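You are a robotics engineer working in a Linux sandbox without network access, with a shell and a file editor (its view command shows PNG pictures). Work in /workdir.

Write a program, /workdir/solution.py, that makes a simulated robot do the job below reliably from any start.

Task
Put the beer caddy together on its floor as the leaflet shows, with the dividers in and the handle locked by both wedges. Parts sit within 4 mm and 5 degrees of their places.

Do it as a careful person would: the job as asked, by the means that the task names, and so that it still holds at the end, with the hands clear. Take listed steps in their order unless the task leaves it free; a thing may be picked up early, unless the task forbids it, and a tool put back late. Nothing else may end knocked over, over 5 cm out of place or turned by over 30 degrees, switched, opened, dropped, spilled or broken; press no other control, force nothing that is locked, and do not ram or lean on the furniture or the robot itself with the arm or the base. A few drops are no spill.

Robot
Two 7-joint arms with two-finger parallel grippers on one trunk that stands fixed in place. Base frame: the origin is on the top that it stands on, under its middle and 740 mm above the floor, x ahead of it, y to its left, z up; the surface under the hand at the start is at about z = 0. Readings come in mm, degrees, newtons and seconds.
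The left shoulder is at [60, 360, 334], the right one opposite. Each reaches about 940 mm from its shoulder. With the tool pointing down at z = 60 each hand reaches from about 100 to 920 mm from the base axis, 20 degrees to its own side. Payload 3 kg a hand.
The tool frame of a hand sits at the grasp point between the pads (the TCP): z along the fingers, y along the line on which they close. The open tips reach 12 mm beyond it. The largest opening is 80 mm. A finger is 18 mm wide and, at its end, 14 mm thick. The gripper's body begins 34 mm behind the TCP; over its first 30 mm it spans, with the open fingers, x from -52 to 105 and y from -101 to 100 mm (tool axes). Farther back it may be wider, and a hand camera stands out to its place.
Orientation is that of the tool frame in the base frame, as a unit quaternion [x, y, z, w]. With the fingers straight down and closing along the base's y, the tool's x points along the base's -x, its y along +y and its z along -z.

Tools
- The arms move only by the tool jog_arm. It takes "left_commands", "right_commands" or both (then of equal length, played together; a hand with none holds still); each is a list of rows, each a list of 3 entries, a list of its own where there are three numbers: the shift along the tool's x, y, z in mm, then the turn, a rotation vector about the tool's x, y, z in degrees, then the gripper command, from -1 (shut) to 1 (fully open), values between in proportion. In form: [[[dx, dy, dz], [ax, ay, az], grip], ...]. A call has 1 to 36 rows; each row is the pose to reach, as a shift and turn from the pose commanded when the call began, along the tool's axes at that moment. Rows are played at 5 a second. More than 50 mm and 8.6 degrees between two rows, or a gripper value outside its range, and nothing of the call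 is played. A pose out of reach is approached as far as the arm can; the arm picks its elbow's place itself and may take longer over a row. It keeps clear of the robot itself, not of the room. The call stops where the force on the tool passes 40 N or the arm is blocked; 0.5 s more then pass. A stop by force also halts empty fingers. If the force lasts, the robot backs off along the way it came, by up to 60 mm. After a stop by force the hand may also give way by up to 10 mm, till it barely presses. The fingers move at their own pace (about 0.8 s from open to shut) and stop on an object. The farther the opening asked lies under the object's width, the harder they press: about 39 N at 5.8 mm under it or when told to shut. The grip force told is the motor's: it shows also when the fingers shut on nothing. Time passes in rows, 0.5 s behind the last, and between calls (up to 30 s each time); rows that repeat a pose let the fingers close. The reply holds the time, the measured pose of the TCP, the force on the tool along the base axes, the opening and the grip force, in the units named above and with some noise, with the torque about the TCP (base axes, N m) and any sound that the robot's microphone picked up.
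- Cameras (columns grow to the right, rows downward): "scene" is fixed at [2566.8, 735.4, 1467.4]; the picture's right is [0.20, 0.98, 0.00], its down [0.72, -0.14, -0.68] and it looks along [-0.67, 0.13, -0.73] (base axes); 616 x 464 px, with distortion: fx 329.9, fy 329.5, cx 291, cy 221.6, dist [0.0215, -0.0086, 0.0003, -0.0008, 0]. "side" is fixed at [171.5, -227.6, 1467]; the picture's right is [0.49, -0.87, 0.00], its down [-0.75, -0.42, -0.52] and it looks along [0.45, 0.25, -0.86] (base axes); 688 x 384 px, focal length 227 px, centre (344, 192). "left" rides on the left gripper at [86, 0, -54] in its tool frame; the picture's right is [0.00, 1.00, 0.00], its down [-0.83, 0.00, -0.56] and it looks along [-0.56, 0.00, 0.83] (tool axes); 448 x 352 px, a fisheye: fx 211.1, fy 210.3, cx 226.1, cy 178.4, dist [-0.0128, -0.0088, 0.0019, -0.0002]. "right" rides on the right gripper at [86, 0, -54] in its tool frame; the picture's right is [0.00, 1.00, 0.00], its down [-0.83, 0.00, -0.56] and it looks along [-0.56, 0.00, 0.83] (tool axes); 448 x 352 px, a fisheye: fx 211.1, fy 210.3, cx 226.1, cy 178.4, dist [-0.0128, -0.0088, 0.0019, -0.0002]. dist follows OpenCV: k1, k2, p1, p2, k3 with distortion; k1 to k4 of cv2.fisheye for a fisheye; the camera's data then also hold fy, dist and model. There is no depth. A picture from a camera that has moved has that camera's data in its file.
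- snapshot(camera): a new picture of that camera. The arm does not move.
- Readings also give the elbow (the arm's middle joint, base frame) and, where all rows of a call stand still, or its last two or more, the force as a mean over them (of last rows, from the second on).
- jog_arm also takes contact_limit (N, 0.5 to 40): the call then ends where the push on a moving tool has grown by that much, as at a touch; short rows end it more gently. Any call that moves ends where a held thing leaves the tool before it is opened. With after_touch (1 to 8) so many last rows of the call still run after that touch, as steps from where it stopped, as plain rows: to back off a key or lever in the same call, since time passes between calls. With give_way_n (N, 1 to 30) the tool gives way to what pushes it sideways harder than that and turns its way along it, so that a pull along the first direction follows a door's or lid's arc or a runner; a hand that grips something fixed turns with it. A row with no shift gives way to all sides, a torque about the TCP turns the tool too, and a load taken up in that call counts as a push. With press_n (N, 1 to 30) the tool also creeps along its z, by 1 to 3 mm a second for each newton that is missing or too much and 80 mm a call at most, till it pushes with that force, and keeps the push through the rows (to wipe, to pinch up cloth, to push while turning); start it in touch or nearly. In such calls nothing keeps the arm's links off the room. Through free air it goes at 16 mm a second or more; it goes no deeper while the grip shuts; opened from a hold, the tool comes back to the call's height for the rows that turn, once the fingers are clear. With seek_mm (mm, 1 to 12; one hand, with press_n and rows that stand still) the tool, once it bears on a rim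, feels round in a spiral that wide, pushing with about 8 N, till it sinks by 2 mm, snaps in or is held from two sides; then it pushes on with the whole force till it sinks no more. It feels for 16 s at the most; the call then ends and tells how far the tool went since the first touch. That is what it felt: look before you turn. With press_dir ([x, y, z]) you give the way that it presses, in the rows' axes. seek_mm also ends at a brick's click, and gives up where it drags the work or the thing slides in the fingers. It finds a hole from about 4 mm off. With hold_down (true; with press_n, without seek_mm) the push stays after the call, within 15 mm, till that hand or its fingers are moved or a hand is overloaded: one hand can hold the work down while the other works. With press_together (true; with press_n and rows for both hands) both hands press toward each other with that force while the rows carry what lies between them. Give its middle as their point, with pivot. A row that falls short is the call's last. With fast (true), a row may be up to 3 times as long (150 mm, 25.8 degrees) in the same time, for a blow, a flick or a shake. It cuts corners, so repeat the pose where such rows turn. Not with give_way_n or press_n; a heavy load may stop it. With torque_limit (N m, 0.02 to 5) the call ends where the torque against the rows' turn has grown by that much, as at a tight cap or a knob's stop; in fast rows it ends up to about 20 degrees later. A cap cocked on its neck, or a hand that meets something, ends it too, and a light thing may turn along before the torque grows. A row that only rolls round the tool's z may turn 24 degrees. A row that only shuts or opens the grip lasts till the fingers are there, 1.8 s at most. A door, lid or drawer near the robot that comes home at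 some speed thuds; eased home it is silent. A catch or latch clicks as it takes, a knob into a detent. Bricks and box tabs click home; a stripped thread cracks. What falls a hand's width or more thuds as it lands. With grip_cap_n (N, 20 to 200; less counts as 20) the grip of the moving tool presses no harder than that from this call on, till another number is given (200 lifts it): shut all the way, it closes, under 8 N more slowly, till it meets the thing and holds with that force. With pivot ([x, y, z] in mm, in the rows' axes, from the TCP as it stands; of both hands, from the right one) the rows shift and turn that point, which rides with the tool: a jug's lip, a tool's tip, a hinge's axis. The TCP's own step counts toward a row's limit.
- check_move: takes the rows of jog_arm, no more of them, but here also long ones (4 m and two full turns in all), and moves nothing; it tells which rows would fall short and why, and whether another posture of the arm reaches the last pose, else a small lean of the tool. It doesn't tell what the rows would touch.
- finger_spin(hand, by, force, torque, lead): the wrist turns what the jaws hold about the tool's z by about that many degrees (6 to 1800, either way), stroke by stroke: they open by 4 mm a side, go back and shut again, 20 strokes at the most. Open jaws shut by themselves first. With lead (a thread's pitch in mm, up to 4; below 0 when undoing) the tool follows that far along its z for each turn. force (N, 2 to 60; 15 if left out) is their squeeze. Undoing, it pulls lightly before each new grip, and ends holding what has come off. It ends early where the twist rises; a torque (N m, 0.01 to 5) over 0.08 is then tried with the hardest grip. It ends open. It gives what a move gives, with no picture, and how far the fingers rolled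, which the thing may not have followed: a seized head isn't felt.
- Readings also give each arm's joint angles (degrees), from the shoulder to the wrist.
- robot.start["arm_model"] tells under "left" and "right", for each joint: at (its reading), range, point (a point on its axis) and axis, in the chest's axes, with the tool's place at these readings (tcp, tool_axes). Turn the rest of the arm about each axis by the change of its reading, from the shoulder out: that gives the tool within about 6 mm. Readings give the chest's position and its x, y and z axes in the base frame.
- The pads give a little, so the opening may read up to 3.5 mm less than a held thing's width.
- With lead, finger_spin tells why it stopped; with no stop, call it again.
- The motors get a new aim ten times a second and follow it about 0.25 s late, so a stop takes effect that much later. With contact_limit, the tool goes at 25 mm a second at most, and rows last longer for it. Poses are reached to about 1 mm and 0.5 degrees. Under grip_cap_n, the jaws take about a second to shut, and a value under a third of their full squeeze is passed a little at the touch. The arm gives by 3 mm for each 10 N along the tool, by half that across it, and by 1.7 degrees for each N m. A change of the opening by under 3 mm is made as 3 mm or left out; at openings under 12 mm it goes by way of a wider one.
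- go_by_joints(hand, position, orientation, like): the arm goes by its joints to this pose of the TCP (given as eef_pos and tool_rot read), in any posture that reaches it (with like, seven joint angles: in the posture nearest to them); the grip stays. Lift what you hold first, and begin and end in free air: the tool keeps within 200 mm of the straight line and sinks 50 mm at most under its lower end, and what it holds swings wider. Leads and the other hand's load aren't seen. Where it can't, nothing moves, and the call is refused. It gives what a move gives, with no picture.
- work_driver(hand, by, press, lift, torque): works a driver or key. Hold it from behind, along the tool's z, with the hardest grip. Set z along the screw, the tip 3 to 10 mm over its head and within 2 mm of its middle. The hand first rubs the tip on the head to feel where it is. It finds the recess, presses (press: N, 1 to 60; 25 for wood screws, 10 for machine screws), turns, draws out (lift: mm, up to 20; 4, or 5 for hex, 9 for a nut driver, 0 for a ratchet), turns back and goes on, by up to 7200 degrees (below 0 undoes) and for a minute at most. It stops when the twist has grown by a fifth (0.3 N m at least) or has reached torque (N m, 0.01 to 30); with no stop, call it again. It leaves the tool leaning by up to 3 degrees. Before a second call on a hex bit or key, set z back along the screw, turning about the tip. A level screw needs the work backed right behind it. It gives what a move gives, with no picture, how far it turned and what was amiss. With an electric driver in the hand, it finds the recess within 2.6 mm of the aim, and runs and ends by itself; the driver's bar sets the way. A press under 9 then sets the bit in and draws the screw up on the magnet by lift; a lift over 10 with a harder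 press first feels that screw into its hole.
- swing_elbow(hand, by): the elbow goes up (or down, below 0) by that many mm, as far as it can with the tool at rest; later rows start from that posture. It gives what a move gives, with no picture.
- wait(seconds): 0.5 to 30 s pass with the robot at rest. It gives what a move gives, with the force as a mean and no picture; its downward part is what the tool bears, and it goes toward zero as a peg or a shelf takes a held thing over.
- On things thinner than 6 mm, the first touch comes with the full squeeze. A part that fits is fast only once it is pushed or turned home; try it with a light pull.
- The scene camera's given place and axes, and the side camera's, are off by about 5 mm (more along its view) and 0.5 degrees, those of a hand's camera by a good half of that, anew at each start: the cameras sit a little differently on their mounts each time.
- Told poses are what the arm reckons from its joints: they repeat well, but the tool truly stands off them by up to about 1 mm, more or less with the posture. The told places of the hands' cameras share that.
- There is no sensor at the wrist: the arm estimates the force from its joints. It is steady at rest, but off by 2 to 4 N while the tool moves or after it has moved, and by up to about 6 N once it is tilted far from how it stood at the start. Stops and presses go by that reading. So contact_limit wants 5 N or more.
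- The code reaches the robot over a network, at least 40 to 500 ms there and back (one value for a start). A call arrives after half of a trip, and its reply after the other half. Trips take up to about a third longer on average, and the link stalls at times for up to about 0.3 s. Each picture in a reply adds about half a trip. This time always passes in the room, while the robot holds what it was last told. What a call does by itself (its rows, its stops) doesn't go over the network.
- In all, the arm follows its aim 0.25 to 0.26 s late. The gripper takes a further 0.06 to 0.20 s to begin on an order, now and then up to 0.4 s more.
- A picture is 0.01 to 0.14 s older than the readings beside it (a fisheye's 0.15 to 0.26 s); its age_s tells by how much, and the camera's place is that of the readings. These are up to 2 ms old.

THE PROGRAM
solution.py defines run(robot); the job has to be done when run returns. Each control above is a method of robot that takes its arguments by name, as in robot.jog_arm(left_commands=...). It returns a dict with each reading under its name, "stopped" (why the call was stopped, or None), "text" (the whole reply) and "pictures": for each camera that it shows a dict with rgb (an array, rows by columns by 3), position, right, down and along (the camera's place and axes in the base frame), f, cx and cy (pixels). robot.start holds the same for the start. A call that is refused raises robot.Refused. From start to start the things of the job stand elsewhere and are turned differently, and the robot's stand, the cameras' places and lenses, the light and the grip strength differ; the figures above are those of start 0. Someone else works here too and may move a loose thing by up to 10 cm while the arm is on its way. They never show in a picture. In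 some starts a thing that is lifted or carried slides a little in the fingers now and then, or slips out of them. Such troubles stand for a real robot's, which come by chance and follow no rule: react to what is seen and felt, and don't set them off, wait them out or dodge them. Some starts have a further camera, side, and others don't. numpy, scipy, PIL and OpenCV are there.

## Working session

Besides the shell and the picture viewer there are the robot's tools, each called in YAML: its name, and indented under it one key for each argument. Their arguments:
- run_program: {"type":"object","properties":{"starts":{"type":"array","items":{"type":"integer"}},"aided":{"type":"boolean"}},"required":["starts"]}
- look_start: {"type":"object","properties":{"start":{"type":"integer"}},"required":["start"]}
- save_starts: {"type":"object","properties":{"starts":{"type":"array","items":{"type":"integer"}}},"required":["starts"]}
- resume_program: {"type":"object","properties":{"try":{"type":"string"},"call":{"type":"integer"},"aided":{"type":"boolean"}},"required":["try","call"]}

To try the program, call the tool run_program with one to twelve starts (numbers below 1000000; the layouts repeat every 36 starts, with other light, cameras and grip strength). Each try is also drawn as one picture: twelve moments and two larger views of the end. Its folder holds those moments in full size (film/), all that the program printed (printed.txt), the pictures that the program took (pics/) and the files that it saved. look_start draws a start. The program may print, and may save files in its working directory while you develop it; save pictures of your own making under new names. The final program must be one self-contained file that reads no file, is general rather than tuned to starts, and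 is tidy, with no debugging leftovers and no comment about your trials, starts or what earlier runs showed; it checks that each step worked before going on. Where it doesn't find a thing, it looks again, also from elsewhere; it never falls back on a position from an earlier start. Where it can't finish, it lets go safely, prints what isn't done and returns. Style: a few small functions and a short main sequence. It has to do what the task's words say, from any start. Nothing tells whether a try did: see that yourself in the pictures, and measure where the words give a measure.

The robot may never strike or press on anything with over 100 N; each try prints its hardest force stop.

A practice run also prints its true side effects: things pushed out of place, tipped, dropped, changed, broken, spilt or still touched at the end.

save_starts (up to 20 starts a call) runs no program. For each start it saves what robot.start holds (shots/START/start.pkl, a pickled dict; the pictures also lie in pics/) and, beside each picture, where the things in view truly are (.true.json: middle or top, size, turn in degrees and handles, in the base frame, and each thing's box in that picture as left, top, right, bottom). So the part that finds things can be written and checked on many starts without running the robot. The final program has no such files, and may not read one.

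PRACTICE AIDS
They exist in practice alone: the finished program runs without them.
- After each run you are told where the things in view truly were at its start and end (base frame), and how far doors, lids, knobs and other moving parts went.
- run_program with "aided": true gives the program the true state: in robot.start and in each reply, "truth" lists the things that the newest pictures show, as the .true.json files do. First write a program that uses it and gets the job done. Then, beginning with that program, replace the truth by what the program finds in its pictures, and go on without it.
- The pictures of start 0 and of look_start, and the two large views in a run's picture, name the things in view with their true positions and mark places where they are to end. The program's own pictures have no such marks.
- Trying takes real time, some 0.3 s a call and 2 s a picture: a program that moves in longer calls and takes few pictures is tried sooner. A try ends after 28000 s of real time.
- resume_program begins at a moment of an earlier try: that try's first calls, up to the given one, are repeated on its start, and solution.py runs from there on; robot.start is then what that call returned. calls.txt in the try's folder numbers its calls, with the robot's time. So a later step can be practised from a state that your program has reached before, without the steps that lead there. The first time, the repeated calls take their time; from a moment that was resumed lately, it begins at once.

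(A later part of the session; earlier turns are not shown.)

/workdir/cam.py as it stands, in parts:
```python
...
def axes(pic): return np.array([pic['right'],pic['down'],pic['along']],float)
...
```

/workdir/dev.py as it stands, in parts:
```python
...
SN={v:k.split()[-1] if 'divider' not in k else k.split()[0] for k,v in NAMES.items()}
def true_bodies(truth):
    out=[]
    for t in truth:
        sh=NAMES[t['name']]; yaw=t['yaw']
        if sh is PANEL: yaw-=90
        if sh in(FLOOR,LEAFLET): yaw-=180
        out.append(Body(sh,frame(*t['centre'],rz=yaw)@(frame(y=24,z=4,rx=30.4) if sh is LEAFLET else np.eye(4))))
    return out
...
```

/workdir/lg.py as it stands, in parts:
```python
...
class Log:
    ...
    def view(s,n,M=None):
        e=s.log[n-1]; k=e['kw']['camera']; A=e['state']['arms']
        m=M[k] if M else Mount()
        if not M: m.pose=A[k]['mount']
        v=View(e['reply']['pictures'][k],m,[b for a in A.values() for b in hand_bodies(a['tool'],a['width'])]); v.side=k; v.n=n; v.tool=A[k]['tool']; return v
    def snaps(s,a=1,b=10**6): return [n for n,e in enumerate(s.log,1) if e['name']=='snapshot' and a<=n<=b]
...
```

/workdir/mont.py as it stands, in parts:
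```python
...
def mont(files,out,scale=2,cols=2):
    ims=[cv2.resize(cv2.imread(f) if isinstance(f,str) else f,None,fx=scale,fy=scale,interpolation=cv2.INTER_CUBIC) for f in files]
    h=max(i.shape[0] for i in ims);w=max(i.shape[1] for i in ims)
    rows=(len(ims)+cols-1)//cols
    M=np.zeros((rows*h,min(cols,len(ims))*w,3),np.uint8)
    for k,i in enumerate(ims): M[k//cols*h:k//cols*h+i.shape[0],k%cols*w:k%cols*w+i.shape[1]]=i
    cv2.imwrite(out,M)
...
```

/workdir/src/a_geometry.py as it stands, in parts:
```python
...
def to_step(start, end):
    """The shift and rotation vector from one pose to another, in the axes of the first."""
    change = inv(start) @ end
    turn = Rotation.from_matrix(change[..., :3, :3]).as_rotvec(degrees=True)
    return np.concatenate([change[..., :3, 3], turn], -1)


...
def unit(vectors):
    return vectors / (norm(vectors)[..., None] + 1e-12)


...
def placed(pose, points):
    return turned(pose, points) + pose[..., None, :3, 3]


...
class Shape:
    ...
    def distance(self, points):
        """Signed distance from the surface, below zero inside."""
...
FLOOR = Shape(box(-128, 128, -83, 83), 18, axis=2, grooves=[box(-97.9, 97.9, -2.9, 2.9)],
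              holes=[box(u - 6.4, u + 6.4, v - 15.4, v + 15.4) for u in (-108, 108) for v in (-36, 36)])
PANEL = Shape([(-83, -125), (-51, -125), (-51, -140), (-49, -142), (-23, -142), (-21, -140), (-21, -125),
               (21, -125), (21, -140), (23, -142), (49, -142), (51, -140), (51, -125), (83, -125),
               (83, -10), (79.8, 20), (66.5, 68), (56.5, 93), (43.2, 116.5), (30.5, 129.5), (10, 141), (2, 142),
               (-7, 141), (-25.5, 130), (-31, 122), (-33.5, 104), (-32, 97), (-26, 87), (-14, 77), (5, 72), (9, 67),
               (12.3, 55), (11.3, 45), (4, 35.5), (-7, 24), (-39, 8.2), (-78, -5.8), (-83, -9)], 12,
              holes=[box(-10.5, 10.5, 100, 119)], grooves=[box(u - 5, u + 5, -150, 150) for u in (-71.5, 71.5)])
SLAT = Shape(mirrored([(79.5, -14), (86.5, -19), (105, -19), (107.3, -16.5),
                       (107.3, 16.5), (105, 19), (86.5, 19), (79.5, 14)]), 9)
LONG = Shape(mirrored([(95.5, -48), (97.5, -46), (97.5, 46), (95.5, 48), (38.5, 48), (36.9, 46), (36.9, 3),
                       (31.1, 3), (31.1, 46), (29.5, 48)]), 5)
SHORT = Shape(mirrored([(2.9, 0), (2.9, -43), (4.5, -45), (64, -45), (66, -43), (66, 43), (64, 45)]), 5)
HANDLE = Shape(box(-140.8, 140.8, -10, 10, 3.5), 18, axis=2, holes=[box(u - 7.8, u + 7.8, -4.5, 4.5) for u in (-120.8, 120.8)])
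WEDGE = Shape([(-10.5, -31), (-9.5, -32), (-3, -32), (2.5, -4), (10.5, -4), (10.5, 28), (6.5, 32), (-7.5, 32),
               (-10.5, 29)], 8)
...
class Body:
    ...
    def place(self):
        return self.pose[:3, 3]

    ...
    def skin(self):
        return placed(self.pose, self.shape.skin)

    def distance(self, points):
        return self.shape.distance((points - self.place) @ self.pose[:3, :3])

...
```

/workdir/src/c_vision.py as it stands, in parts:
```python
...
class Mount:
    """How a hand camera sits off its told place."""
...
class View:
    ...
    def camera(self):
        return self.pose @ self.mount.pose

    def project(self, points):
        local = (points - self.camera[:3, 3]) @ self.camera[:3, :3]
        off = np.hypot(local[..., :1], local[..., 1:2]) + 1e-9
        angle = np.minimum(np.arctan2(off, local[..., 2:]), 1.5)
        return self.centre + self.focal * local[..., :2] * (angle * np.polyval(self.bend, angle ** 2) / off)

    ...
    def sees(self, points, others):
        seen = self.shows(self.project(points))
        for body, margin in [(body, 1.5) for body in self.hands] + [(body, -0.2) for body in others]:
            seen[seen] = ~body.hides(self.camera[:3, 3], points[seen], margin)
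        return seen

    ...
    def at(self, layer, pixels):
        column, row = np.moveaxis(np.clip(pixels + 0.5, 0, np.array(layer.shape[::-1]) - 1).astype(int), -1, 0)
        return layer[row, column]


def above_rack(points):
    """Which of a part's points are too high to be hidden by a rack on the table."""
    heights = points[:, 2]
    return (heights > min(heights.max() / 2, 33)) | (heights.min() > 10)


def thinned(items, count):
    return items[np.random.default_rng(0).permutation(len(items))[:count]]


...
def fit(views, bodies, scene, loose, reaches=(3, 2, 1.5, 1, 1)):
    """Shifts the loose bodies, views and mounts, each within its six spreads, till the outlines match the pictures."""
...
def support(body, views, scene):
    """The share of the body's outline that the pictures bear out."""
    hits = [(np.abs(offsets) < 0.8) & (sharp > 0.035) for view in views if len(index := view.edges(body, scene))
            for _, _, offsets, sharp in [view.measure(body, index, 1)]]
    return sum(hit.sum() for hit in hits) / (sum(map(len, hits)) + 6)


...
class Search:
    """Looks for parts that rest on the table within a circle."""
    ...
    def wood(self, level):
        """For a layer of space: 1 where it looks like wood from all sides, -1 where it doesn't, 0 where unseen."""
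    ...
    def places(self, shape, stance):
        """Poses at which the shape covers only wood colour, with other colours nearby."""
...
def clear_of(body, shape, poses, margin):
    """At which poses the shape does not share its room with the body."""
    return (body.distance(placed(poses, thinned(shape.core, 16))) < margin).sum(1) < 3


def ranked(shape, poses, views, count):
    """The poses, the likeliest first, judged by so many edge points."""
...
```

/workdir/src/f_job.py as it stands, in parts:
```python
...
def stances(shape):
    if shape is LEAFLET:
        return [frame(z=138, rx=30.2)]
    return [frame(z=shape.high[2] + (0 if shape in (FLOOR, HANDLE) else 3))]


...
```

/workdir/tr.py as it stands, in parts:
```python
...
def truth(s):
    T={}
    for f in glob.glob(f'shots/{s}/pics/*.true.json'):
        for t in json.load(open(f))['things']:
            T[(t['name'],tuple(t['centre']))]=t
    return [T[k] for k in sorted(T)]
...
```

```bash
cd /workdir && cat src/f_job.py src/x_dev.py build.py dev.py lg.py fake.py tr.py
```

```text
# ---------------------------------------------------------------- the leaflet's steps

# goal: the part's pose on the caddy's floor; way: from where it comes in, in its own axes;
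# stops: how far out on that way it is checked, the first just before it meets the caddy;
# watch: target, distance, side and slant for the other hand's camera.
Step = namedtuple("Step", "name shape goal way stops watch")
STEPS = [
    *(Step("end panel", PANEL, frame(108 * end, 0, 134, rz=90 * end), (0, 0, 55), (20, 9, 0),
           ((100 * end, 0, 50), 240, 90 + 45 * end, 50)) for end in (1, -1)),
    *(Step("slat", SLAT, frame(0, 71.5 * side, z, rz=90 - 90 * side), (0, 0, 245 - z), (192 - z, 155 - z, 138 - z, 0),
           ((0, 71.5 * side, 120), 280, -90 * side, 52)) for z in (28, 66, 104) for side in (-1, 1)),
    Step("long divider", LONG, frame(0, 0, 51), (0, 0, 150), (10, 0), ((0, 0, 90), 280, -90, 40)),
    *(Step("short divider", SHORT, frame(34 * end, 0, 54, rz=90), (0, 0, 150), (120, 92, 75, 34),
           ((34 * end, 0, 140), 280, 90, 50)) for end in (-1, 1)),
    Step("handle", HANDLE, frame(0, 0, 243.2), (-290, 0, 0), (259, 244, 44, 28, 0), ((-114, 0, 243), 200, 240, 65)),
    *(Step("wedge", WEDGE, frame(124.6 * end, 0, 256, rz=90 - 90 * end), (0, 0, 60), (32, 22, 10),
           ((124 * end, 0, 265), 190, 90 - 50 * end, 65)) for end in (-1, 1)),
]
KIT = {LEAFLET: 1, PANEL: 2, HANDLE: 1, LONG: 1, SHORT: 2, SLAT: 6, WEDGE: 2}
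MOUNT_ERROR = (4, 4, 6, 0.6, 0.6, 0.6)
ARM_ERROR = (0.5, 0.5, 0.5, 0.1, 0.1, 0.1)
NUDGES = (0, 0, 0.4, -0.4, 0.8, -0.8)


def stances(shape):
    if shape is LEAFLET:
        return [frame(z=138, rx=30.2)]
    return [frame(z=shape.high[2] + (0 if shape in (FLOOR, HANDLE) else 3))]


def best(holds_found):
    return sorted(holds_found, key=lambda hold: hold.cost)


class Job:
    """The two arms, and what they know of the table."""

    def __init__(self, robot):
        self.scene, self.built, self.floor = [], [], None
        self.left, self.right = self.arms = [Arm(robot, side, self.scene) for side in ("left", "right")]
        self.left.other, self.right.other = self.right, self.left

    def view(self, arm, target, distance, azimuth, slant, lowest=0):
        """A picture of a point that is given in the axes of the caddy's floor."""
        arm.face(placed(self.floor.pose, np.array([target]))[0], distance, azimuth, slant, lowest)
        return arm.look()

    def find_floor(self):
        for arm in self.arms:
            arm.move(frame(z=max(450 - arm.aim[2, 3], 0)) @ arm.aim, stride=40)
        views = [arm.look() for arm in self.arms]
        found = Search(views, (550, 0), 450).find(FLOOR, stances(FLOOR), [], 1)
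        if not found:
            raise Trouble("the caddy's floor is not in sight")
        self.floor = found[0]
        self.floor.pose = self.floor.pose @ frame(rz=0 if self.floor.pose[0, 0] > 0 else 180)
        self.scene.append(self.floor)
        self.built.append(self.floor)
        return views

    def calibrate(self, views, bodies):
        """Fits the cameras' mounts together with the bodies."""
        loose = {arm.mount: MOUNT_ERROR for arm in self.arms} | {body: (5, 5, 5, 2, 1, 2) for body in bodies}
        fit(views, bodies, self.scene, loose, (5, 4, 3, 2, 1.5))
        fit(views, bodies, self.scene, loose | {view: ARM_ERROR for view in views}, (1.5, 1, 1))

    def survey(self):
        views = self.find_floor()
        self.right.park()
        for arm, sights in ((self.left, [((200, -40, 60), 430, 125, 35), ((-220, -40, 60), 450, 80, 35), ((-200, 0, 60), 430, 10, 25)]),
                            (self.right, [((-220, -30, 60), 440, 330, 22), ((220, -30, 60), 430, 200, 30), ((300, 0, 40), 390, 150, 22)])):
            views += [self.view(arm, *sight, lowest=330) for sight in sights]
            arm.park()
        self.calibrate(views, [self.floor])
        search = Search(views, self.floor.place, 440)
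        for shape, count in KIT.items():
            self.scene += search.find(shape, stances(shape), self.scene, count)
        for arm, sides in ((self.right, (270, 180, 100)), (self.left, (10, 90, 170))):
            views += [self.view(arm, (0, 0, 0), 230, side, 30) for side in sides]
            arm.park()
        self.calibrate(views, [body for body in self.scene if body.shape is not LEAFLET])

    def puts(self, step, part, arms, choice=None):
        """The holds with which the arms can put the part in."""
        short = step.stops[-1] * unit(np.array(step.way))
        pose = self.floor.pose @ step.goal @ frame(*short)
        return best(hold for arm in arms for hold in holds(arm, part, pose, step.way - short, choice))

    def choose(self, step):
        """The best hold for picking up a part for the step."""
        parts = [body for body in self.scene if body.shape is step.shape and body not in self.built]
        puts, plans = self.puts(step, Body(step.shape, None), self.arms), []
        for pick in best(hold for part in parts for arm in self.arms for hold in holds(arm, part, part.pose)[:40]):
            for put in puts[:20]:
                others = step.shape.twins @ put.grasp
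                if plans and pick.cost + put.cost > plans[0].cost:
                    break
                if put.arm is pick.arm and (np.add(*apart(squared(pick.grasp), others)) < 3).any():
                    plans = best(plans + [pick._replace(cost=pick.cost + put.cost)])
                elif put.arm is not pick.arm and side_by_side(step.shape, squared(pick.grasp), others).any():
                    plans = best(plans + [pick._replace(cost=pick.cost + put.cost + 2)])
        if not plans:
            raise Trouble(f"no {step.name} can be gripped")
        return plans[0]

    def pick(self, hold):
        arm, part = hold.arm, hold.part
        arm.travel(hold.joints[0])
        views = [arm.look()]
        fit(views, [part], self.scene, {part: (3, 3, 0.5, 1, 0.3, 2)}, (5, 4, 3, 2, 1.5, 1))
        share = support(part, views, self.scene)
        print('pick', arm.side, part.place, 'support', round(share, 2), 'moved', to_step(hold.pose, part.pose))
        if share < 0.4:
            raise Trouble("the part is no longer where it was seen")
        arm.opening = GAPE[part.shape]
        arm.move(part.pose @ hold.grasp @ BACK)
        if not arm.move(part.pose @ hold.grasp, contact_limit=10):
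            raise Trouble("the hand met something on its way to the part")
        self.grab(arm, part)
        arm.move(LIFT @ arm.aim, stride=6)
        arm.grip = inv(squared(hold.grasp))

    def grab(self, arm, part):
        arm.fingers(0)
        print('width', arm.width, 'force', arm.force)
        if not 1 < arm.width < WIDTH[part.shape] + 8:
            raise Trouble("the fingers missed the part")
        arm.hold(part)

    def measure(self, arm, slip=0):
        """Finds out from both cameras how the load lies in the hand; slip is how far it may have slid."""
        part, views = arm.load, [arm.look(), arm.other.look()]
        others = [body for body in self.scene if body is not part]
        fit(views, self.built, self.scene, {view: ARM_ERROR for view in views})
        x, z, turn = np.reshape(np.meshgrid(*[np.arange(-slip, slip + 1, 3)] * 3), (3, -1))
        closing = np.abs(arm.grip[1, :3])
        found = best_match(part.shape, arm.tool @ frame(x, 0, z, ry=turn) @ arm.grip, views, others,
                           np.r_[3 - 2 * closing, 1 + 2 * closing])
        if not found:
            raise Trouble("the part in the hand is not to be made out")
        print('in hand', to_step(part.pose, found.pose), 'slack', *[to_step(v.told, v.pose) for v in views])
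        part.pose = found.pose
        arm.hold(part)

    def hand_over(self, giver, step):
        taker, part = giver.other, giver.load
        centre = (self.floor.place[0] - 60, self.floor.place[1] + 70, 440)
        for put in self.puts(step, part, [taker])[:4]:
            others = step.shape.twins @ put.grasp
            for grasp in others[side_by_side(step.shape, inv(giver.grip), others)]:
                if postures := meeting(giver, grasp, centre):
                    giver.travel(postures[0])
                    lean, back = np.array(list(product(both(35, 50), (110, 150)))).T
                    taker.reach(part.pose @ grasp @ frame(rx=lean) @ frame(z=-back))
                    self.measure(giver, 18)
                    taker.opening = GAPE[part.shape] + 6
                    taker.travel(postures[1])
                    taker.move(part.pose @ grasp @ BACK)
                    if not taker.move(part.pose @ grasp, contact_limit=10):
                        raise Trouble("the hands met")
                    self.grab(taker, part)
                    giver.fingers(GAPE[part.shape] + 6)
                    giver.move(giver.aim @ BACK)
                    giver.fingers(WIDE)
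                    giver.park()
                    return taker
        raise Trouble("the part cannot be handed over")

    def insert(self, put, step):
        arm, part, goal, way = put.arm, put.part, self.floor.pose @ step.goal, unit(np.array(step.way))
        arm.grip = inv(put.grasp)
        arm.travel(put.joints[0])
        arm.ahead = put.joints
        arm.other.face(placed(self.floor.pose, np.array([step.watch[0]]))[0], *step.watch[1:])
        arm.ahead = []
        self.measure(arm, 18)
        before = norm(np.array(step.way))
        for stop in step.stops:
            for nudge in NUDGES:
                arm.move(goal @ frame(*before * way) @ frame(y=nudge) @ inv(arm.grip), stride=3)
                free = arm.move(goal @ frame(*(stop - 0.5) * way) @ frame(y=nudge) @ inv(arm.grip),
                                stride=max(1.5, (before - stop) / 10), contact_limit=7)
                pressed = arm.force
                self.measure(arm, 3)
                out = (placed(inv(goal) @ part.pose, part.shape.skin) - part.shape.skin) @ way
                print('stop', stop, 'nudge', nudge, 'free', free, pressed, 'out', out.max().round(1), 'pose', to_step(goal, part.pose))
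                if out.max() < stop + 2.5:
                    break
                arm.move(goal @ frame(*before * way) @ inv(goal) @ goal @ frame(*-out.max() * way) @ inv(goal) @ arm.aim, stride=3)
            else:
                raise Trouble(f"the {step.name} does not go in")
            before = stop
        arm.fingers(GAPE[part.shape])
        self.built.append(part)
        arm.move(arm.chain.forward(put.joints[:1])[0][0])
        arm.fingers(WIDE)
        views = [arm.look(), arm.other.look()]
        part.pose = goal
        fit(views, self.built, self.scene, {view: ARM_ERROR for view in views} | {part: (3, 3, 3, 2, 2, 2)})
        print('placed', to_step(goal, part.pose), round(support(part, views, self.scene), 2))
        arm.other.park()
        arm.park()

    def mount(self, step):
        hold = self.choose(step)
        self.pick(hold)
        arm = hold.arm
        for _ in range(3):
            grips = step.shape.twins @ inv(arm.grip)
            puts = self.puts(step, arm.load, [arm], (grips, np.zeros(len(grips))))
            if puts:
                return self.insert(puts[0], step)
            arm = self.hand_over(arm, step)
        raise Trouble("no grip on the part lets it go in")


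import pickle, time, traceback, os
np.set_printoptions(suppress=True, precision=1, linewidth=200, floatmode='fixed')
SHAPES = dict(FLOOR=FLOOR, LEAFLET=LEAFLET, PANEL=PANEL, SLAT=SLAT, LONG=LONG, SHORT=SHORT, HANDLE=HANDLE, WEDGE=WEDGE)
NAME = {v: k for k, v in SHAPES.items()}
def state(job):
    return dict(scene=[(NAME[b.shape], b.pose, b in job.built) for b in job.scene],
        arms={a.side: dict(mount=a.mount.pose, aim=a.aim, tool=a.tool, width=a.width, joints=a.joints, opening=a.opening, grip=a.grip, load=job.scene.index(a.load) if a.load in job.scene else None) for a in job.arms})
def restore(job, st):
    for n, p, built in st['scene']:
        b = Body(SHAPES[n], np.array(p)); job.scene.append(b)
        if built: job.built.append(b)
        if n == 'FLOOR': job.floor = b
    for a in job.arms:
        d = st['arms'][a.side]; a.mount.pose = np.array(d['mount']); a.opening = d['opening']; a.aim = np.array(d['aim'])
        if d['load'] is not None: a.load = job.scene[d['load']]; a.grip = np.array(d['grip'])
class Spy:
    def __init__(s, robot): s.robot = robot; s.start = robot.start; s.Refused = robot.Refused; s.log = []; s.job = None
    def __getattr__(s, name):
        def call(**kw):
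            e = dict(name=name, kw=kw, state=state(s.job), where=[f.name for f in traceback.extract_stack()[-6:-1]]); s.log.append(e)
            try: r = getattr(s.robot, name)(**kw)
            except s.Refused as x: print('REFUSED', name, x); e['refused'] = str(x); raise
            e['reply'] = r; s.clock = r.get('clock', getattr(s, '__dict__').get('clock'))
            extra = [l for l in r['text'].split('\n') if l and not l.startswith(('left', 'right', 'chest', 'clock'))] if name != 'snapshot' else []
            if extra: print('  #%d' % len(s.log), ' '.join(extra)[:230])
            return r
        return call
def run(robot):
    spy = Spy(robot); job = spy.job = Job(spy); marks = {}
    try:
        if RESUME: restore(job, pickle.loads(RESUME))
        else:
            job.survey(); print('\nFOUND', [(NAME[b.shape], *b.place.round(1).tolist()) for b in job.scene])
        for k, step in list(enumerate(STEPS))[FIRST:LAST]:
            print(f'== step {k} {step.name} call {len(spy.log)} clock {spy.__dict__.get("clock")} cpu {time.process_time():.0f}'); marks[k] = (len(spy.log), state(job))
            job.mount(step)
        marks[LAST] = (len(spy.log), state(job))
    except Exception:
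        print(traceback.format_exc()[-700:])
    pickle.dump(dict(log=spy.log, marks=marks), open('log.pkl', 'wb'))
    print('cpu', round(time.process_time()), 'cores', os.cpu_count(), '\n' + ' ' * 1500)
def quick(self):
    views = self.find_floor()
    self.right.park()
    for arm, sights in ((self.left, [((200, -40, 60), 430, 125, 35), ((-220, -40, 60), 450, 80, 35), ((-200, 0, 60), 430, 10, 25)]),
                        (self.right, [((-250, 0, 60), 420, 60, 15), ((220, -30, 60), 430, 200, 30), ((320, 0, 40), 390, 150, 22)])):
        views += [self.view(arm, *sight, lowest=330) for sight in sights]
        arm.park()
import sys,glob,pickle
first,last=int(sys.argv[1]),int(sys.argv[2]); res=None
if len(sys.argv)>3:
    m=pickle.load(open(f'runs/{sys.argv[3]}/log.pkl','rb'))['marks'][first]; res=pickle.dumps(m[1]); print('resume at own call',m[0])
s=''.join(open(f).read() for f in sorted(glob.glob('src/[a-w]_*.py')))+open('src/x_dev.py').read()+f'FIRST,LAST,RESUME={first},{last},{res!r}\n'
compile(s,'solution.py','exec'); open('solution.py','w').write(s)
import glob,pickle,time,sys
for f in sorted(glob.glob('/workdir/src/[a-w]_*.py')): exec(compile(open(f).read(),f,'exec'))
from mont import mont
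np.set_printoptions(suppress=True,precision=2,linewidth=190)
NAMES={'end panel':PANEL,'side slat':SLAT,'short divider':SHORT,'walnut wedge':WEDGE,'long divider':LONG,'handle bar':HANDLE,'caddy floor':FLOOR,'caddy leaflet':LEAFLET}
SN={v:k.split()[-1] if 'divider' not in k else k.split()[0] for k,v in NAMES.items()}
def true_bodies(truth):
    out=[]
    for t in truth:
        sh=NAMES[t['name']]; yaw=t['yaw']
        if sh is PANEL: yaw-=90
        if sh in(FLOOR,LEAFLET): yaw-=180
        out.append(Body(sh,frame(*t['centre'],rz=yaw)@(frame(y=24,z=4,rx=30.4) if sh is LEAFLET else np.eye(4))))
    return out
def survey(s):
    d=pickle.load(open(f'/workdir/runs/008_start{s}/survey.pkl','rb'))
    M={'left':Mount(),'right':Mount()}
    V=[View(v['pic'],M[v['side']],hand_bodies(v['tool'],80)) for v in d['views']]
    for v,w in zip(V,d['views']): v.side=w['side']; v.tool=w['tool']
    return V,M,true_bodies(d['truth'])
def overlay(view,bodies,scene,k=3,crop=None,meas=True,gain=1):
    im=cv2.resize((np.sqrt(view.image[...,::-1])*255*gain).clip(0,255).astype(np.uint8),None,fx=k,fy=k,interpolation=cv2.INTER_CUBIC)
    P=lambda p:tuple(np.round(((p+.5)*k-.5)*16).astype(int))
    for b in bodies:
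        i=view.edges(b,scene)
        if not len(i): continue
        pts,_,off,sh=view.measure(b,i,1)
        px,ac=view.crossings(pts,turned(b.pose,b.shape.along[i]))
        for p,a,o,s in zip(px,ac,off,sh):
            t=a[::-1]*(1,-1)*1.3
            cv2.line(im,P(p-t),P(p+t),(0,255,0) if abs(o)<.5 and s>.03 else (255,128,0) if s<=.03 else (0,0,255),1,cv2.LINE_AA,4)
    if crop: im=im[crop[1]*k:crop[3]*k,crop[0]*k:crop[2]*k]
    return im
from dev import *
SHAPES = dict(FLOOR=FLOOR, LEAFLET=LEAFLET, PANEL=PANEL, SLAT=SLAT, LONG=LONG, SHORT=SHORT, HANDLE=HANDLE, WEDGE=WEDGE)
class Log:
    def __init__(s,run):
        s.dir=glob.glob(f'/workdir/runs/{run}')[0]; d=pickle.load(open(s.dir+'/log.pkl','rb')); s.log=d['log']; s.marks=d['marks']
    def scene(s,n):
        st=s.log[n-1]['state']; B=[Body(SHAPES[a],p) for a,p,_ in st['scene']]
        return B,[b for b,x in zip(B,st['scene']) if x[2]],{k:B[a['load']] for k,a in st['arms'].items() if a['load'] is not None}
    def view(s,n,M=None):
        e=s.log[n-1]; k=e['kw']['camera']; A=e['state']['arms']
        m=M[k] if M else Mount()
        if not M: m.pose=A[k]['mount']
        v=View(e['reply']['pictures'][k],m,[b for a in A.values() for b in hand_bodies(a['tool'],a['width'])]); v.side=k; v.n=n; v.tool=A[k]['tool']; return v
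    def snaps(s,a=1,b=10**6): return [n for n,e in enumerate(s.log,1) if e['name']=='snapshot' and a<=n<=b]
    def show(s,a,b):
        for n in range(a,min(b,len(s.log))+1):
            e=s.log[n-1]; r=e.get('reply',{}); kw=e['kw']
            if e['name']=='snapshot': print(n,'snap',kw['camera']); continue
            k=kw.get('hand') or ('left' if 'left_commands' in kw else 'right')
            if not r: print(n,e); continue
            print(n,'/'.join(e['where'][-3:]),k[0],r['clock'],np.round(r[k+'_eef_pos'],1),'q',np.round(r[k+'_joint angles']).astype(int),'F',np.array(r[k+'_contact_force']),'w',r[k+'_grip_width'],r[k+'_finger_force'],(r['stopped'] or '')[:40])
if __name__=='__main__':
    Log(sys.argv[1]).show(int(sys.argv[2]),int(sys.argv[3]))
# kinematic stand-in for the robot: checks planning offline
from dev import *
from tr import truth
class Fake:
    class Refused(Exception): pass
    def __init__(s,n):
        s.start=pickle.load(open(f'/workdir/shots/{n}/start.pkl','rb')); s.r=dict(s.start); s.ch={k:Chain(s.start,k) for k in('left','right')}; s.t=0; s.log=[]
        s.q={k:np.array(s.start[k+'_joint angles']) for k in s.ch}; s.held=9
    def put(s,k,q):
        s.q[k]=q; T=s.ch[k].forward(q[None])[0][0]; s.r.update({k+'_eef_pos':T[:3,3],k+'_tool_rot':Rotation.from_matrix(T[:3,:3]).as_quat(),k+'_joint angles':q,'stopped':None}); return dict(s.r)
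    def go_by_joints(s,hand,position,orientation,like):
        s.t+=.9+abs(like-s.q[hand]).max()/42; s.log.append((hand[0],np.round(position).astype(int).tolist())); return s.put(hand,np.array(like))
    def jog_arm(s,**kw):
        k='left' if 'left_commands' in kw else 'right'; q=s.q[k]; T=s.ch[k].forward(q[None])[0][0]
        for a,b,g in kw[k+'_commands']:
            n,ok=s.ch[k].solve((T@from_step(a+b))[None],q,1); s.t+=.2
            if not ok[0]: print('   !! unreachable row',k); break
            q=n[0]
        s.r[k+'_grip_width']=max(s.held,(g+1)*40); s.t+=.7
        return s.put(k,q)
    def snapshot(s,camera): return s.start
import json,glob,pickle
def truth(s):
    T={}
    for f in glob.glob(f'shots/{s}/pics/*.true.json'):
        for t in json.load(open(f))['things']:
            T[(t['name'],tuple(t['centre']))]=t
    return [T[k] for k in sorted(T)]
if __name__=='__main__':
  import sys
  for s in map(int,sys.argv[1:]):
    d=pickle.load(open(f'shots/{s}/start.pkl','rb'))
    print('==',s,d['left_eef_pos'],d['right_eef_pos'],d['chest position'],list(d['pictures']))
    for t in truth(s): print('  ',t['name'],t['centre'],t['size'],t['yaw'],t['tilt'],t['foot_top_z'],{k:v for k,v in t.items() if k not in('name','centre','size','yaw','tilt','foot_top_z','box')} or '')
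```

View /workdir/start0/pics/000_side.png

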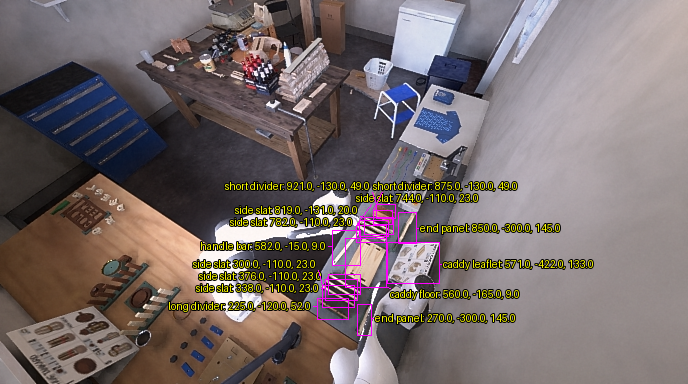

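```bash
cd /workdir && cat mont.py t_search.py t_diag.py t_plan.py; cat > t_m.py <<'E'
from lg import *
L=Log(sys.argv[1]); ims=[L.log[n-1]['reply']['pictures'][L.log[n-1]['kw']['camera']]['rgb'][...,::-1] for n in L.snaps(1,int(sys.argv[2]))]
while len(ims)%4: ims.append(ims[0]*0)
cv2.imwrite('tmp/m.png',np.vstack([np.hstack(ims[i:i+4]) for i in range(0,len(ims),4)]))
E
python t_m.py 010_start21 100
```

```text
import sys,cv2,numpy as np
def mont(files,out,scale=2,cols=2):
    ims=[cv2.resize(cv2.imread(f) if isinstance(f,str) else f,None,fx=scale,fy=scale,interpolation=cv2.INTER_CUBIC) for f in files]
    h=max(i.shape[0] for i in ims);w=max(i.shape[1] for i in ims)
    rows=(len(ims)+cols-1)//cols
    M=np.zeros((rows*h,min(cols,len(ims))*w,3),np.uint8)
    for k,i in enumerate(ims): M[k//cols*h:k//cols*h+i.shape[0],k%cols*w:k%cols*w+i.shape[1]]=i
    cv2.imwrite(out,M)
if __name__=='__main__':
    mont(sys.argv[4:],sys.argv[1],float(sys.argv[2]),int(sys.argv[3]))
from dev import *
def err(b,B):
    t=min((x for x in B if x.shape is b.shape),key=lambda x:norm(x.place-b.place),default=b); e=to_step(t.pose,b.pose)
    if abs(e[5])>90 and b.shape not in(PANEL,WEDGE,LEAFLET): e=to_step(t.pose,b.pose@frame(rz=180))
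    return f'({norm(e[:3]):.1f} {norm(e[3:]):.1f})'
for s in map(int,sys.argv[1:]):
    V,M,B=survey(s); scene=[]; print('=====',s)
    def go(S,sh,st,n):
        t0=time.time(); print(SN[sh],end=' ')
        F=S.find(sh,[st],scene,n); print(f'{time.time()-t0:.1f}s',*[err(b,B) for b in F]); scene.extend(F); return F
    fl,=go(Search(V[:2],(550,0),450),FLOOR,frame(z=9),1)
    fit(V,[fl],[],{fl:[8,8,8,1,1,4],**{m:[4,4,6,.6,.6,.6] for m in M.values()}},(5,4,3,2,1.5,1))
    S=Search(V,fl.place,430)
    go(S,LEAFLET,frame(z=137,rx=30.4),1)
    for sh,n in((PANEL,2),(HANDLE,1),(LONG,1),(SHORT,2),(SLAT,6),(WEDGE,2)):
        go(S,sh,frame(z=sh.high[2]+(0 if sh is HANDLE else 3)),n+1)
from dev import *
s=int(sys.argv[1]);V,M,B=survey(s);fl=[b for b in B if b.shape is FLOOR][0]
fit(V,[fl],[],{fl:[8,8,8,1,1,4],**{m:[4,4,6,.6,.6,.6] for m in M.values()}},(5,4,3,2,1.5,1))
S=Search(V,fl.place,430)
for sh in (PANEL,LONG,SHORT,SLAT,WEDGE):
    P=S.places(sh,frame(z=sh.high[2]+3)); P=P[clear_of(fl,sh,P,6)];P=ranked(sh,P,V,16); 
    for b in B:
        if b.shape is sh:
            d=b.distance(placed(P,thinned(sh.skin,40))).max(1); print(SN[sh],b.place[0],(d<4).sum(),np.flatnonzero(d<4)[:1],round(support(b,V,B),2),end='; ')
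    print()
mont([np.dstack([(S.wood(l).T[::-1]*120+128).astype(np.uint8)]*3) for l in (8,15,24)]+[np.where(v.covered[...,None],(0,0,90),np.where(v.off_wood[...,None]>0,(90,0,0),np.sqrt(v.image[...,::-1])*255)).astype(np.uint8) for v in (V[7],V[13],V[10])],'tmp/m.png',1,3)
from fake import *
def desc(h):
    g=h.grasp; back=-g[:3,2]
    return f'{h.arm.side[0]} c{h.cost:.1f} u{g[0,3]:.0f} lean{np.degrees(np.arcsin(h.pose[:2,:3]@back)).round()} cam{(h.pose[:2,:3]@g[:3,0]).round()} q{h.joints[1].round().astype(int)}'
for n in map(int,sys.argv[1:]):
    R=Fake(n); sc=[]; A={k:Arm(R,k,sc) for k in('left','right')}; A['left'].other=A['right'];A['right'].other=A['left']
    B=true_bodies(truth(n)); F=[b for b in B if b.shape is FLOOR][0].pose; sc+=B
    by=lambda sh:sorted([b for b in B if b.shape is sh],key=lambda b:b.place[0])
    P=by(PANEL);S=by(SLAT);D=by(SHORT);W=by(WEDGE)
    seq=[(P[1],frame(108,0,134,rz=90),frame(z=60)),(P[0],frame(-108,0,134,rz=-90),frame(z=60))]
    for k in range(3): seq+=[(S[2-k],frame(0,-71.5,28+38*k),frame(z=215-38*k)),(S[3+k],frame(0,71.5,28+38*k),frame(z=215-38*k))]
    seq+=[(by(LONG)[0],frame(0,0,51),frame(z=150)),(D[0],frame(-34,0,54,rz=90),frame(z=130)),(D[1],frame(34,0,54,rz=90),frame(z=130)),(by(HANDLE)[0],frame(0,0,243),frame(x=-280)),(W[0],frame(-124.5,0,256,rz=180),frame(z=60)),(W[1],frame(124.5,0,256),frame(z=60))]
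    print('====',n)
    for b,g,w in seq:
        t0=time.time()
        if b.shape not in(SHORT,HANDLE,WEDGE): b.pose=F@g; continue
        pk=[holds(a,b,b.pose) for a in A.values()]
        for up in ((20,28,36) if b.shape is SHORT else (10,) if b.shape is WEDGE else (0,)):
            pl=[holds(a,b,F@g@frame(z=up),w) for a in A.values()]
            if b.shape is SHORT: print(up,*[desc(h) for h in pl[1][:4]],sep='\n       ')
        print(SN[b.shape],b.place[:2],f'{time.time()-t0:.1f}s')
        for nm,o in(('pick ',pk),('place',pl)): print('   ',nm,' || '.join(f'{len(h)}: '+desc(h[0]) for h in o if h))
        b.pose=F@g
```

View /workdir/tmp/m.png

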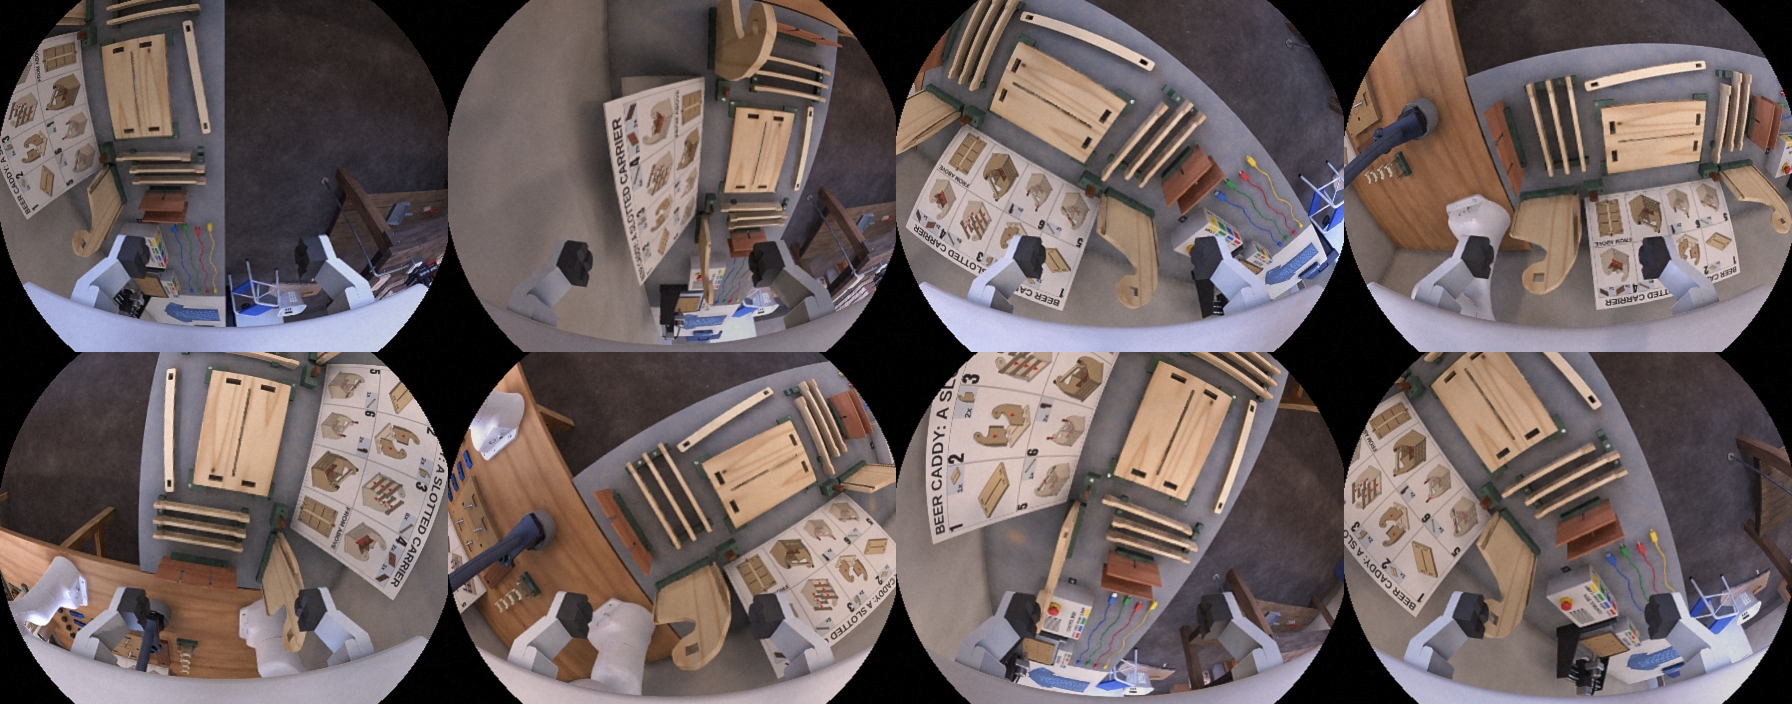

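```bash
cd /workdir && cat >> lg.py <<'E'
def high(run):
    from tr import truth
    L=Log(run); M={'left':Mount(),'right':Mount()}; V=[L.view(n,M) for n in L.snaps()[:8]]
    return V,M,true_bodies(truth(int(run.split('start')[1])%36))
E
cat > t_diag.py <<'E'
from lg import *
ims=[]
for run in sys.argv[1:]:
    V,M,B=high(run);fl=[b for b in B if b.shape is FLOOR][0]; p0=fl.pose
    fit(V,[fl],[],{fl:[8,8,1,.3,.3,4],**{m:[4,4,6,.6,.6,.6] for m in M.values()}},(5,4,3,2,1.5,1)); print(run,to_step(p0,fl.pose))
    S=Search(V,fl.place,430); S.circle&=S.grid[...,0]>190
    for sh in (PANEL,HANDLE,LONG,SHORT,SLAT,WEDGE):
        t0=time.time();P=S.places(sh,stances(sh)[0]);t1=time.time(); n=len(P); P=P[clear_of(fl,sh,P,6)];P=ranked(sh,P,V,16); print(SN[sh],n,len(P),f'{t1-t0:.1f} {time.time()-t1:.1f}s',end=': ')
        for b in B:
            if b.shape is sh:
                d=b.distance(placed(P,thinned(sh.skin,40))).max(1); print(b.place[0],(d<4).sum(),np.flatnonzero(d<4)[:1],round(support(b,V,B),2),end='; ')
        print()
    ims+=[np.dstack([(S.wood(l).T[::-1]*120+128).astype(np.uint8)]*3) for l in (3,8,15,24)]
mont(ims,'tmp/m.png',1,4)
E
python t_diag.py 009_start2 010_start6 010_start18 010_start21 010_start28
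```

```text
009_start2 [ 0.47 -0.26 -0.56  0.11 -0.07  0.03]
panel 72759 72759 2.5 3.1s: 270.0 1 [84] 0.8; 850.0 1 [1] 0.85; 
bar 96025 93100 0.4 2.8s: 557.0 0 [] 0.97; 
long 78609 75405 0.7 2.4s: 225.0 2 [82] 0.83; 
short 68054 68054 0.4 2.3s: 875.0 3 [210] 0.86; 921.0 4 [860] 0.91; 
slat 132936 113069 0.7 3.7s: 300.0 3 [378] 0.95; 338.0 3 [241] 0.93; 376.0 4 [119] 0.95; 744.0 3 [0] 0.79; 782.0 3 [2] 0.92; 820.0 4 [6] 0.92; 
wedge 95940 90137 0.2 3.1s: 389.0 4 [15703] 0.64; 730.0 1 [653] 0.73; Traceback (most recent call last):
  File "/workdir/t_diag.py", line 13, in <module>
    ims+=[np.dstack([(S.wood(l).T[::-1]*120+128).astype(np.uint8)]*3) for l in (3,8,15,24)]
                      ~~~~~~~~~~~~~~~~~~~~~^~~~
OverflowError: Python integer 128 out of bounds for int8
```

```bash
cd /workdir && sed -i 's/S.wood(l).T\[::-1\]\*120/S.wood(l).T[::-1].astype(int)*120/' t_diag.py && python t_diag.py 009_start2 010_start6 010_start18 010_start21 010_start28 | cut -c1-200
```

```text
009_start2 [ 0.47 -0.26 -0.56  0.11 -0.07  0.03]
panel 72759 72759 1.8 2.6s: 270.0 1 [84] 0.8; 850.0 1 [1] 0.85; 
bar 96025 93100 0.5 4.1s: 557.0 0 [] 0.97; 
long 78609 75405 0.9 3.4s: 225.0 2 [82] 0.83; 
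short 68054 68054 0.6 3.2s: 875.0 3 [210] 0.86; 921.0 4 [860] 0.91; 
slat 132936 113069 0.8 4.7s: 300.0 3 [378] 0.95; 338.0 3 [241] 0.93; 376.0 4 [119] 0.95; 744.0 3 [0] 0.79; 782.0 3 [2] 0.92; 820.0 4 [6] 0.92; 
wedge 95940 90137 0.3 3.9s: 389.0 4 [15703] 0.64; 730.0 1 [653] 0.73; 
010_start6 [ 0.87  0.08 -0.86 -0.1  -0.24 -0.01]
panel 388 388 2.2 0.1s: 270.0 2 [106] 0.64; 850.0 2 [1] 0.58; 
bar 2092 220 0.3 0.0s: 569.0 1 [0] 0.88; 
long 2648 537 0.7 0.0s: 225.0 0 [] 0.71; 
short 9425 9425 0.4 0.4s: 875.0 2 [557] 0.66; 921.0 4 [110] 0.41; 
slat 20591 7409 0.5 0.4s: 300.0 2 [213] 0.88; 338.0 2 [77] 0.8; 376.0 3 [38] 0.77; 744.0 3 [1] 0.89; 782.0 2 [2] 0.87; 820.0 3 [31] 0.82; 
wedge 72444 67889 0.2 2.1s: 390.0 3 [1388] 0.71; 730.0 1 [1217] 0.73; 
010_start18 [ 1.04  0.92  1.78 -0.01 -0.18  0.11]
panel 768 768 1.7 0.1s: 270.0 3 [40] 0.43; 850.0 3 [10] 0.58; 
bar 3827 1317 0.2 0.0s: 553.0 4 [0] 0.91; 
long 4204 1764 0.5 0.1s: 225.0 0 [] 0.74; 
short 15672 15672 0.3 0.5s: 875.0 1 [101] 0.73; 921.0 2 [588] 0.59; 
slat 31017 15897 0.6 0.8s: 271.0 1 [522] 0.88; 338.0 2 [334] 0.88; 376.0 2 [85] 0.9; 744.0 2 [0] 0.66; 782.0 2 [10] 0.69; 820.0 2 [6] 0.59; 
wedge 73837 69512 0.3 3.1s: 390.0 5 [13678] 0.6; 730.0 1 [3020] 0.48; 
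010_start21 [ 0.52 -0.08  1.57  0.06 -0.11  0.06]
panel 990 990 2.2 0.2s: 270.0 1 [69] 0.52; 850.0 1 [4] 0.63; 
bar 2050 266 0.3 0.0s: 546.0 1 [0] 0.98; 
long 3105 727 0.7 0.0s: 225.0 2 [24] 0.71; 
short 10343 10343 0.4 0.5s: 875.0 3 [343] 0.67; 921.0 3 [127] 0.69; 
slat 22011 8590 0.6 0.4s: 300.0 3 [295] 0.91; 338.0 3 [126] 0.94; 376.0 4 [46] 0.95; 745.0 2 [0] 0.78; 782.0 3 [6] 0.77; 820.0 4 [41] 0.65; 
wedge 77974 73423 0.3 3.3s: 390.0 2 [6724] 0.72; 730.0 1 [1082] 0.73; 
010_start28 [ 0.62 -1.35 -0.06  0.04 -0.21 -0.12]
panel 129684 129684 2.7 5.8s: 270.0 0 [] 0.64; 850.0 0 [] 0.57; 
bar 82351 80280 0.5 2.7s: 560.0 1 [1] 0.87; 
long 105579 102884 0.8 3.8s: 225.0 2 [502] 0.48; 
short 98873 98873 0.7 3.4s: 875.0 2 [466] 0.79; 921.0 4 [809] 0.72; 
slat 153360 138642 0.7 4.9s: 300.0 4 [262] 0.71; 338.0 2 [93] 0.71; 376.0 3 [37] 0.69; 744.0 3 [0] 0.72; 782.0 3 [5] 0.87; 820.0 4 [9] 0.89; 
wedge 113298 108153 0.3 3.4s: 390.0 5 [11333] 0.58; 730.0 1 [11278] 0.61; 
```

View /workdir/tmp/m.png

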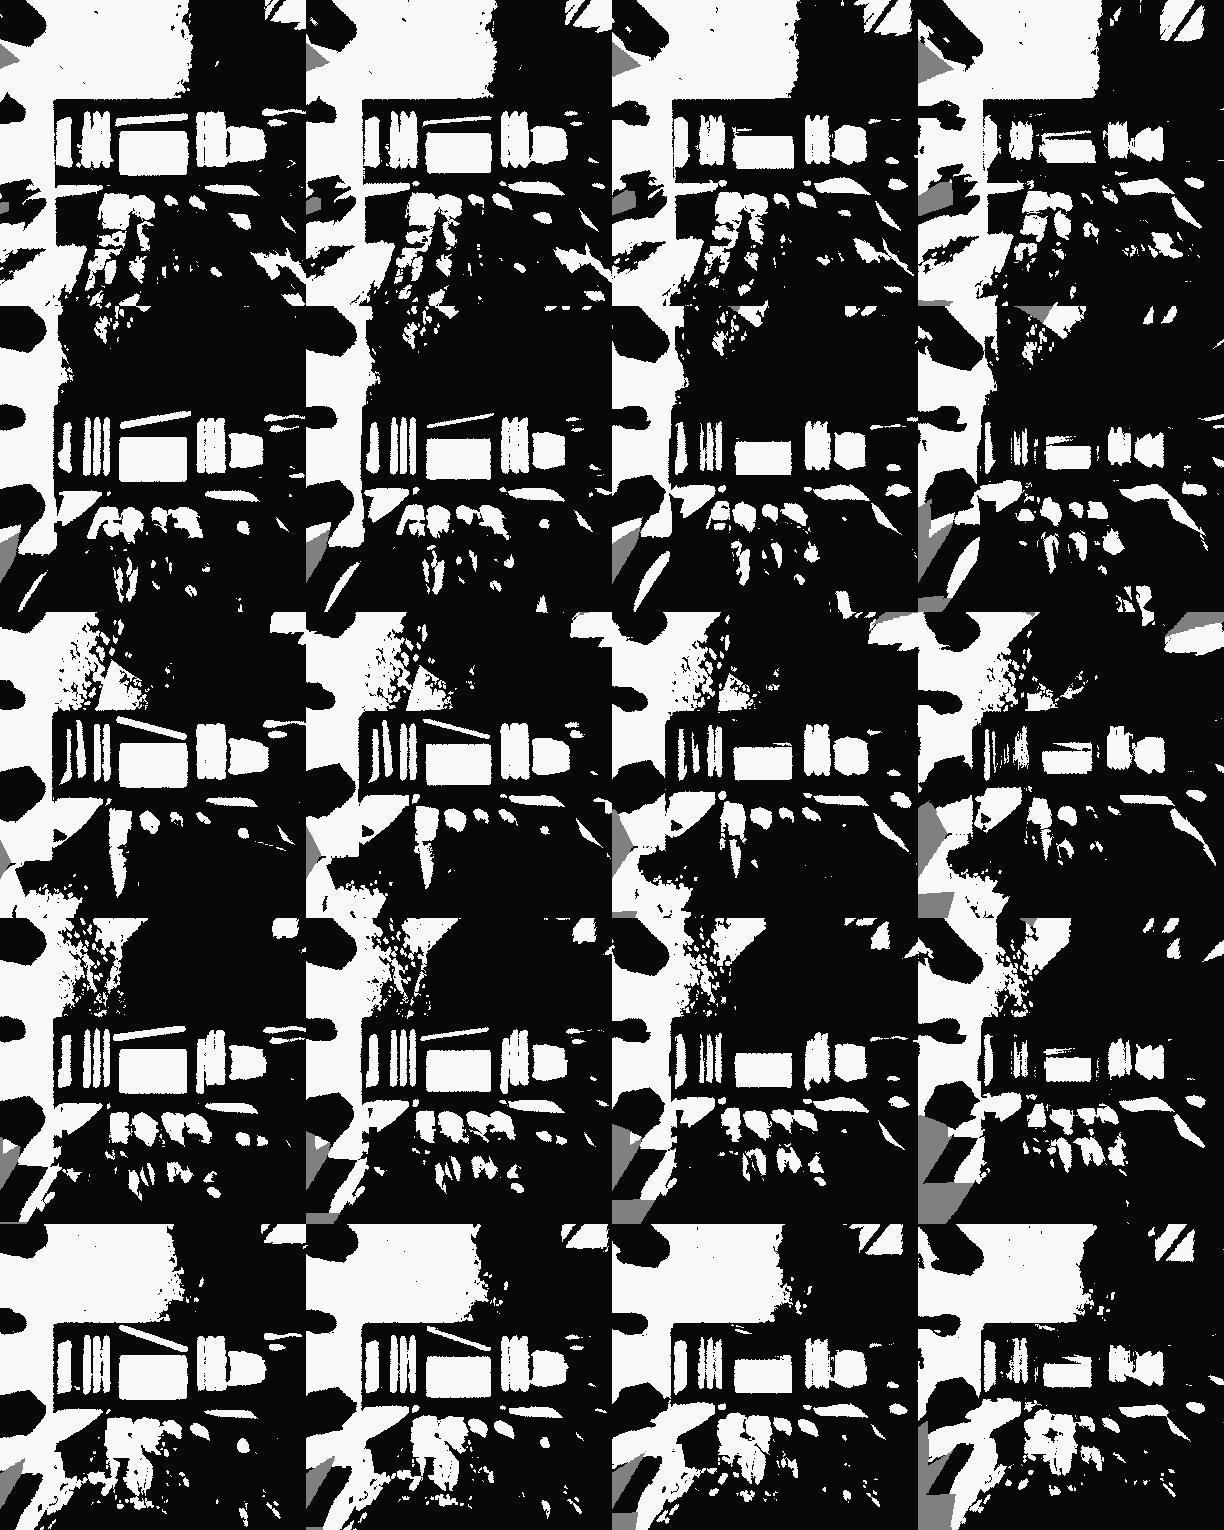

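```bash
cd /workdir && cat > t_col.py <<'E'
from lg import *
from collections import defaultdict
D=defaultdict(list)
for run in sys.argv[1:]:
    V,M,B=high(run);fl=[b for b in B if b.shape is FLOOR][0]
    fit(V,[fl],[],{fl:[8,8,1,.3,.3,4],**{m:[4,4,6,.6,.6,.6] for m in M.values()}},(5,4,3,2,1.5,1))
    out=[]
    for v in V:
        lg=np.log(cv2.GaussianBlur(v.image,(0,0),.8)+.004)/2
        F=np.dstack([lg[...,0]-lg[...,1],lg[...,1]-lg[...,2],lg[...,1]])
        def col(b):
            p=b.skin[b.shape.distance(b.shape.skin*(1-np.abs(b.shape.axes[2])))<-2.4]; p=p[above_rack(p)]; p=p+.6*unit(v.camera[:3,3]-p)
            p=p[v.sees(p,B)]; return v.at(F,v.project(p))
        ref=np.median(col(fl),0); out.append(ref)
        for b in B:
            D[SN[b.shape]].append(col(b)-ref)
        for nm,(y0,y1) in dict(table=(-60,205),room=(240,400)).items():
            p=fl.place*(1,1,0)+np.array([(x,y,0) for x in range(-380,380,15) for y in range(y0,y1,15)]); p=p[v.sees(p,B)]; D[nm].append(v.at(F,v.project(p))-ref)
    print(run,*np.round(out,2))
for k,d in D.items():
    d=np.concatenate(d); print(k.ljust(8),len(d),*np.nanpercentile(d,[5,25,50,75,95],axis=0).T)
E
python t_col.py 009_start2 010_start6 010_start18 010_start21 010_start28 2>&1| cut -c1-220
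```

```text
Traceback (most recent call last):
  File "/workdir/t_col.py", line 14, in <module>
    ref=np.median(col(fl),0); out.append(ref)
                  ~~~^^^^
  File "/workdir/t_col.py", line 13, in col
    p=p[v.sees(p,B)]; return v.at(F,v.project(p))
                             ~~~~^^^^^^^^^^^^^^^^
  File "/workdir/src/c_vision.py", line 109, in at
    column, row = np.moveaxis(np.clip(pixels + 0.5, 0, np.array(layer.shape[::-1]) - 1).astype(int), -1, 0)
                              ~~~~~~~^^^^^^^^^^^^^^^^^^^^^^^^^^^^^^^^^^^^^^^^^^^^^^^^^^
ValueError: operands could not be broadcast together with shapes (140,2) () (3,) 
```

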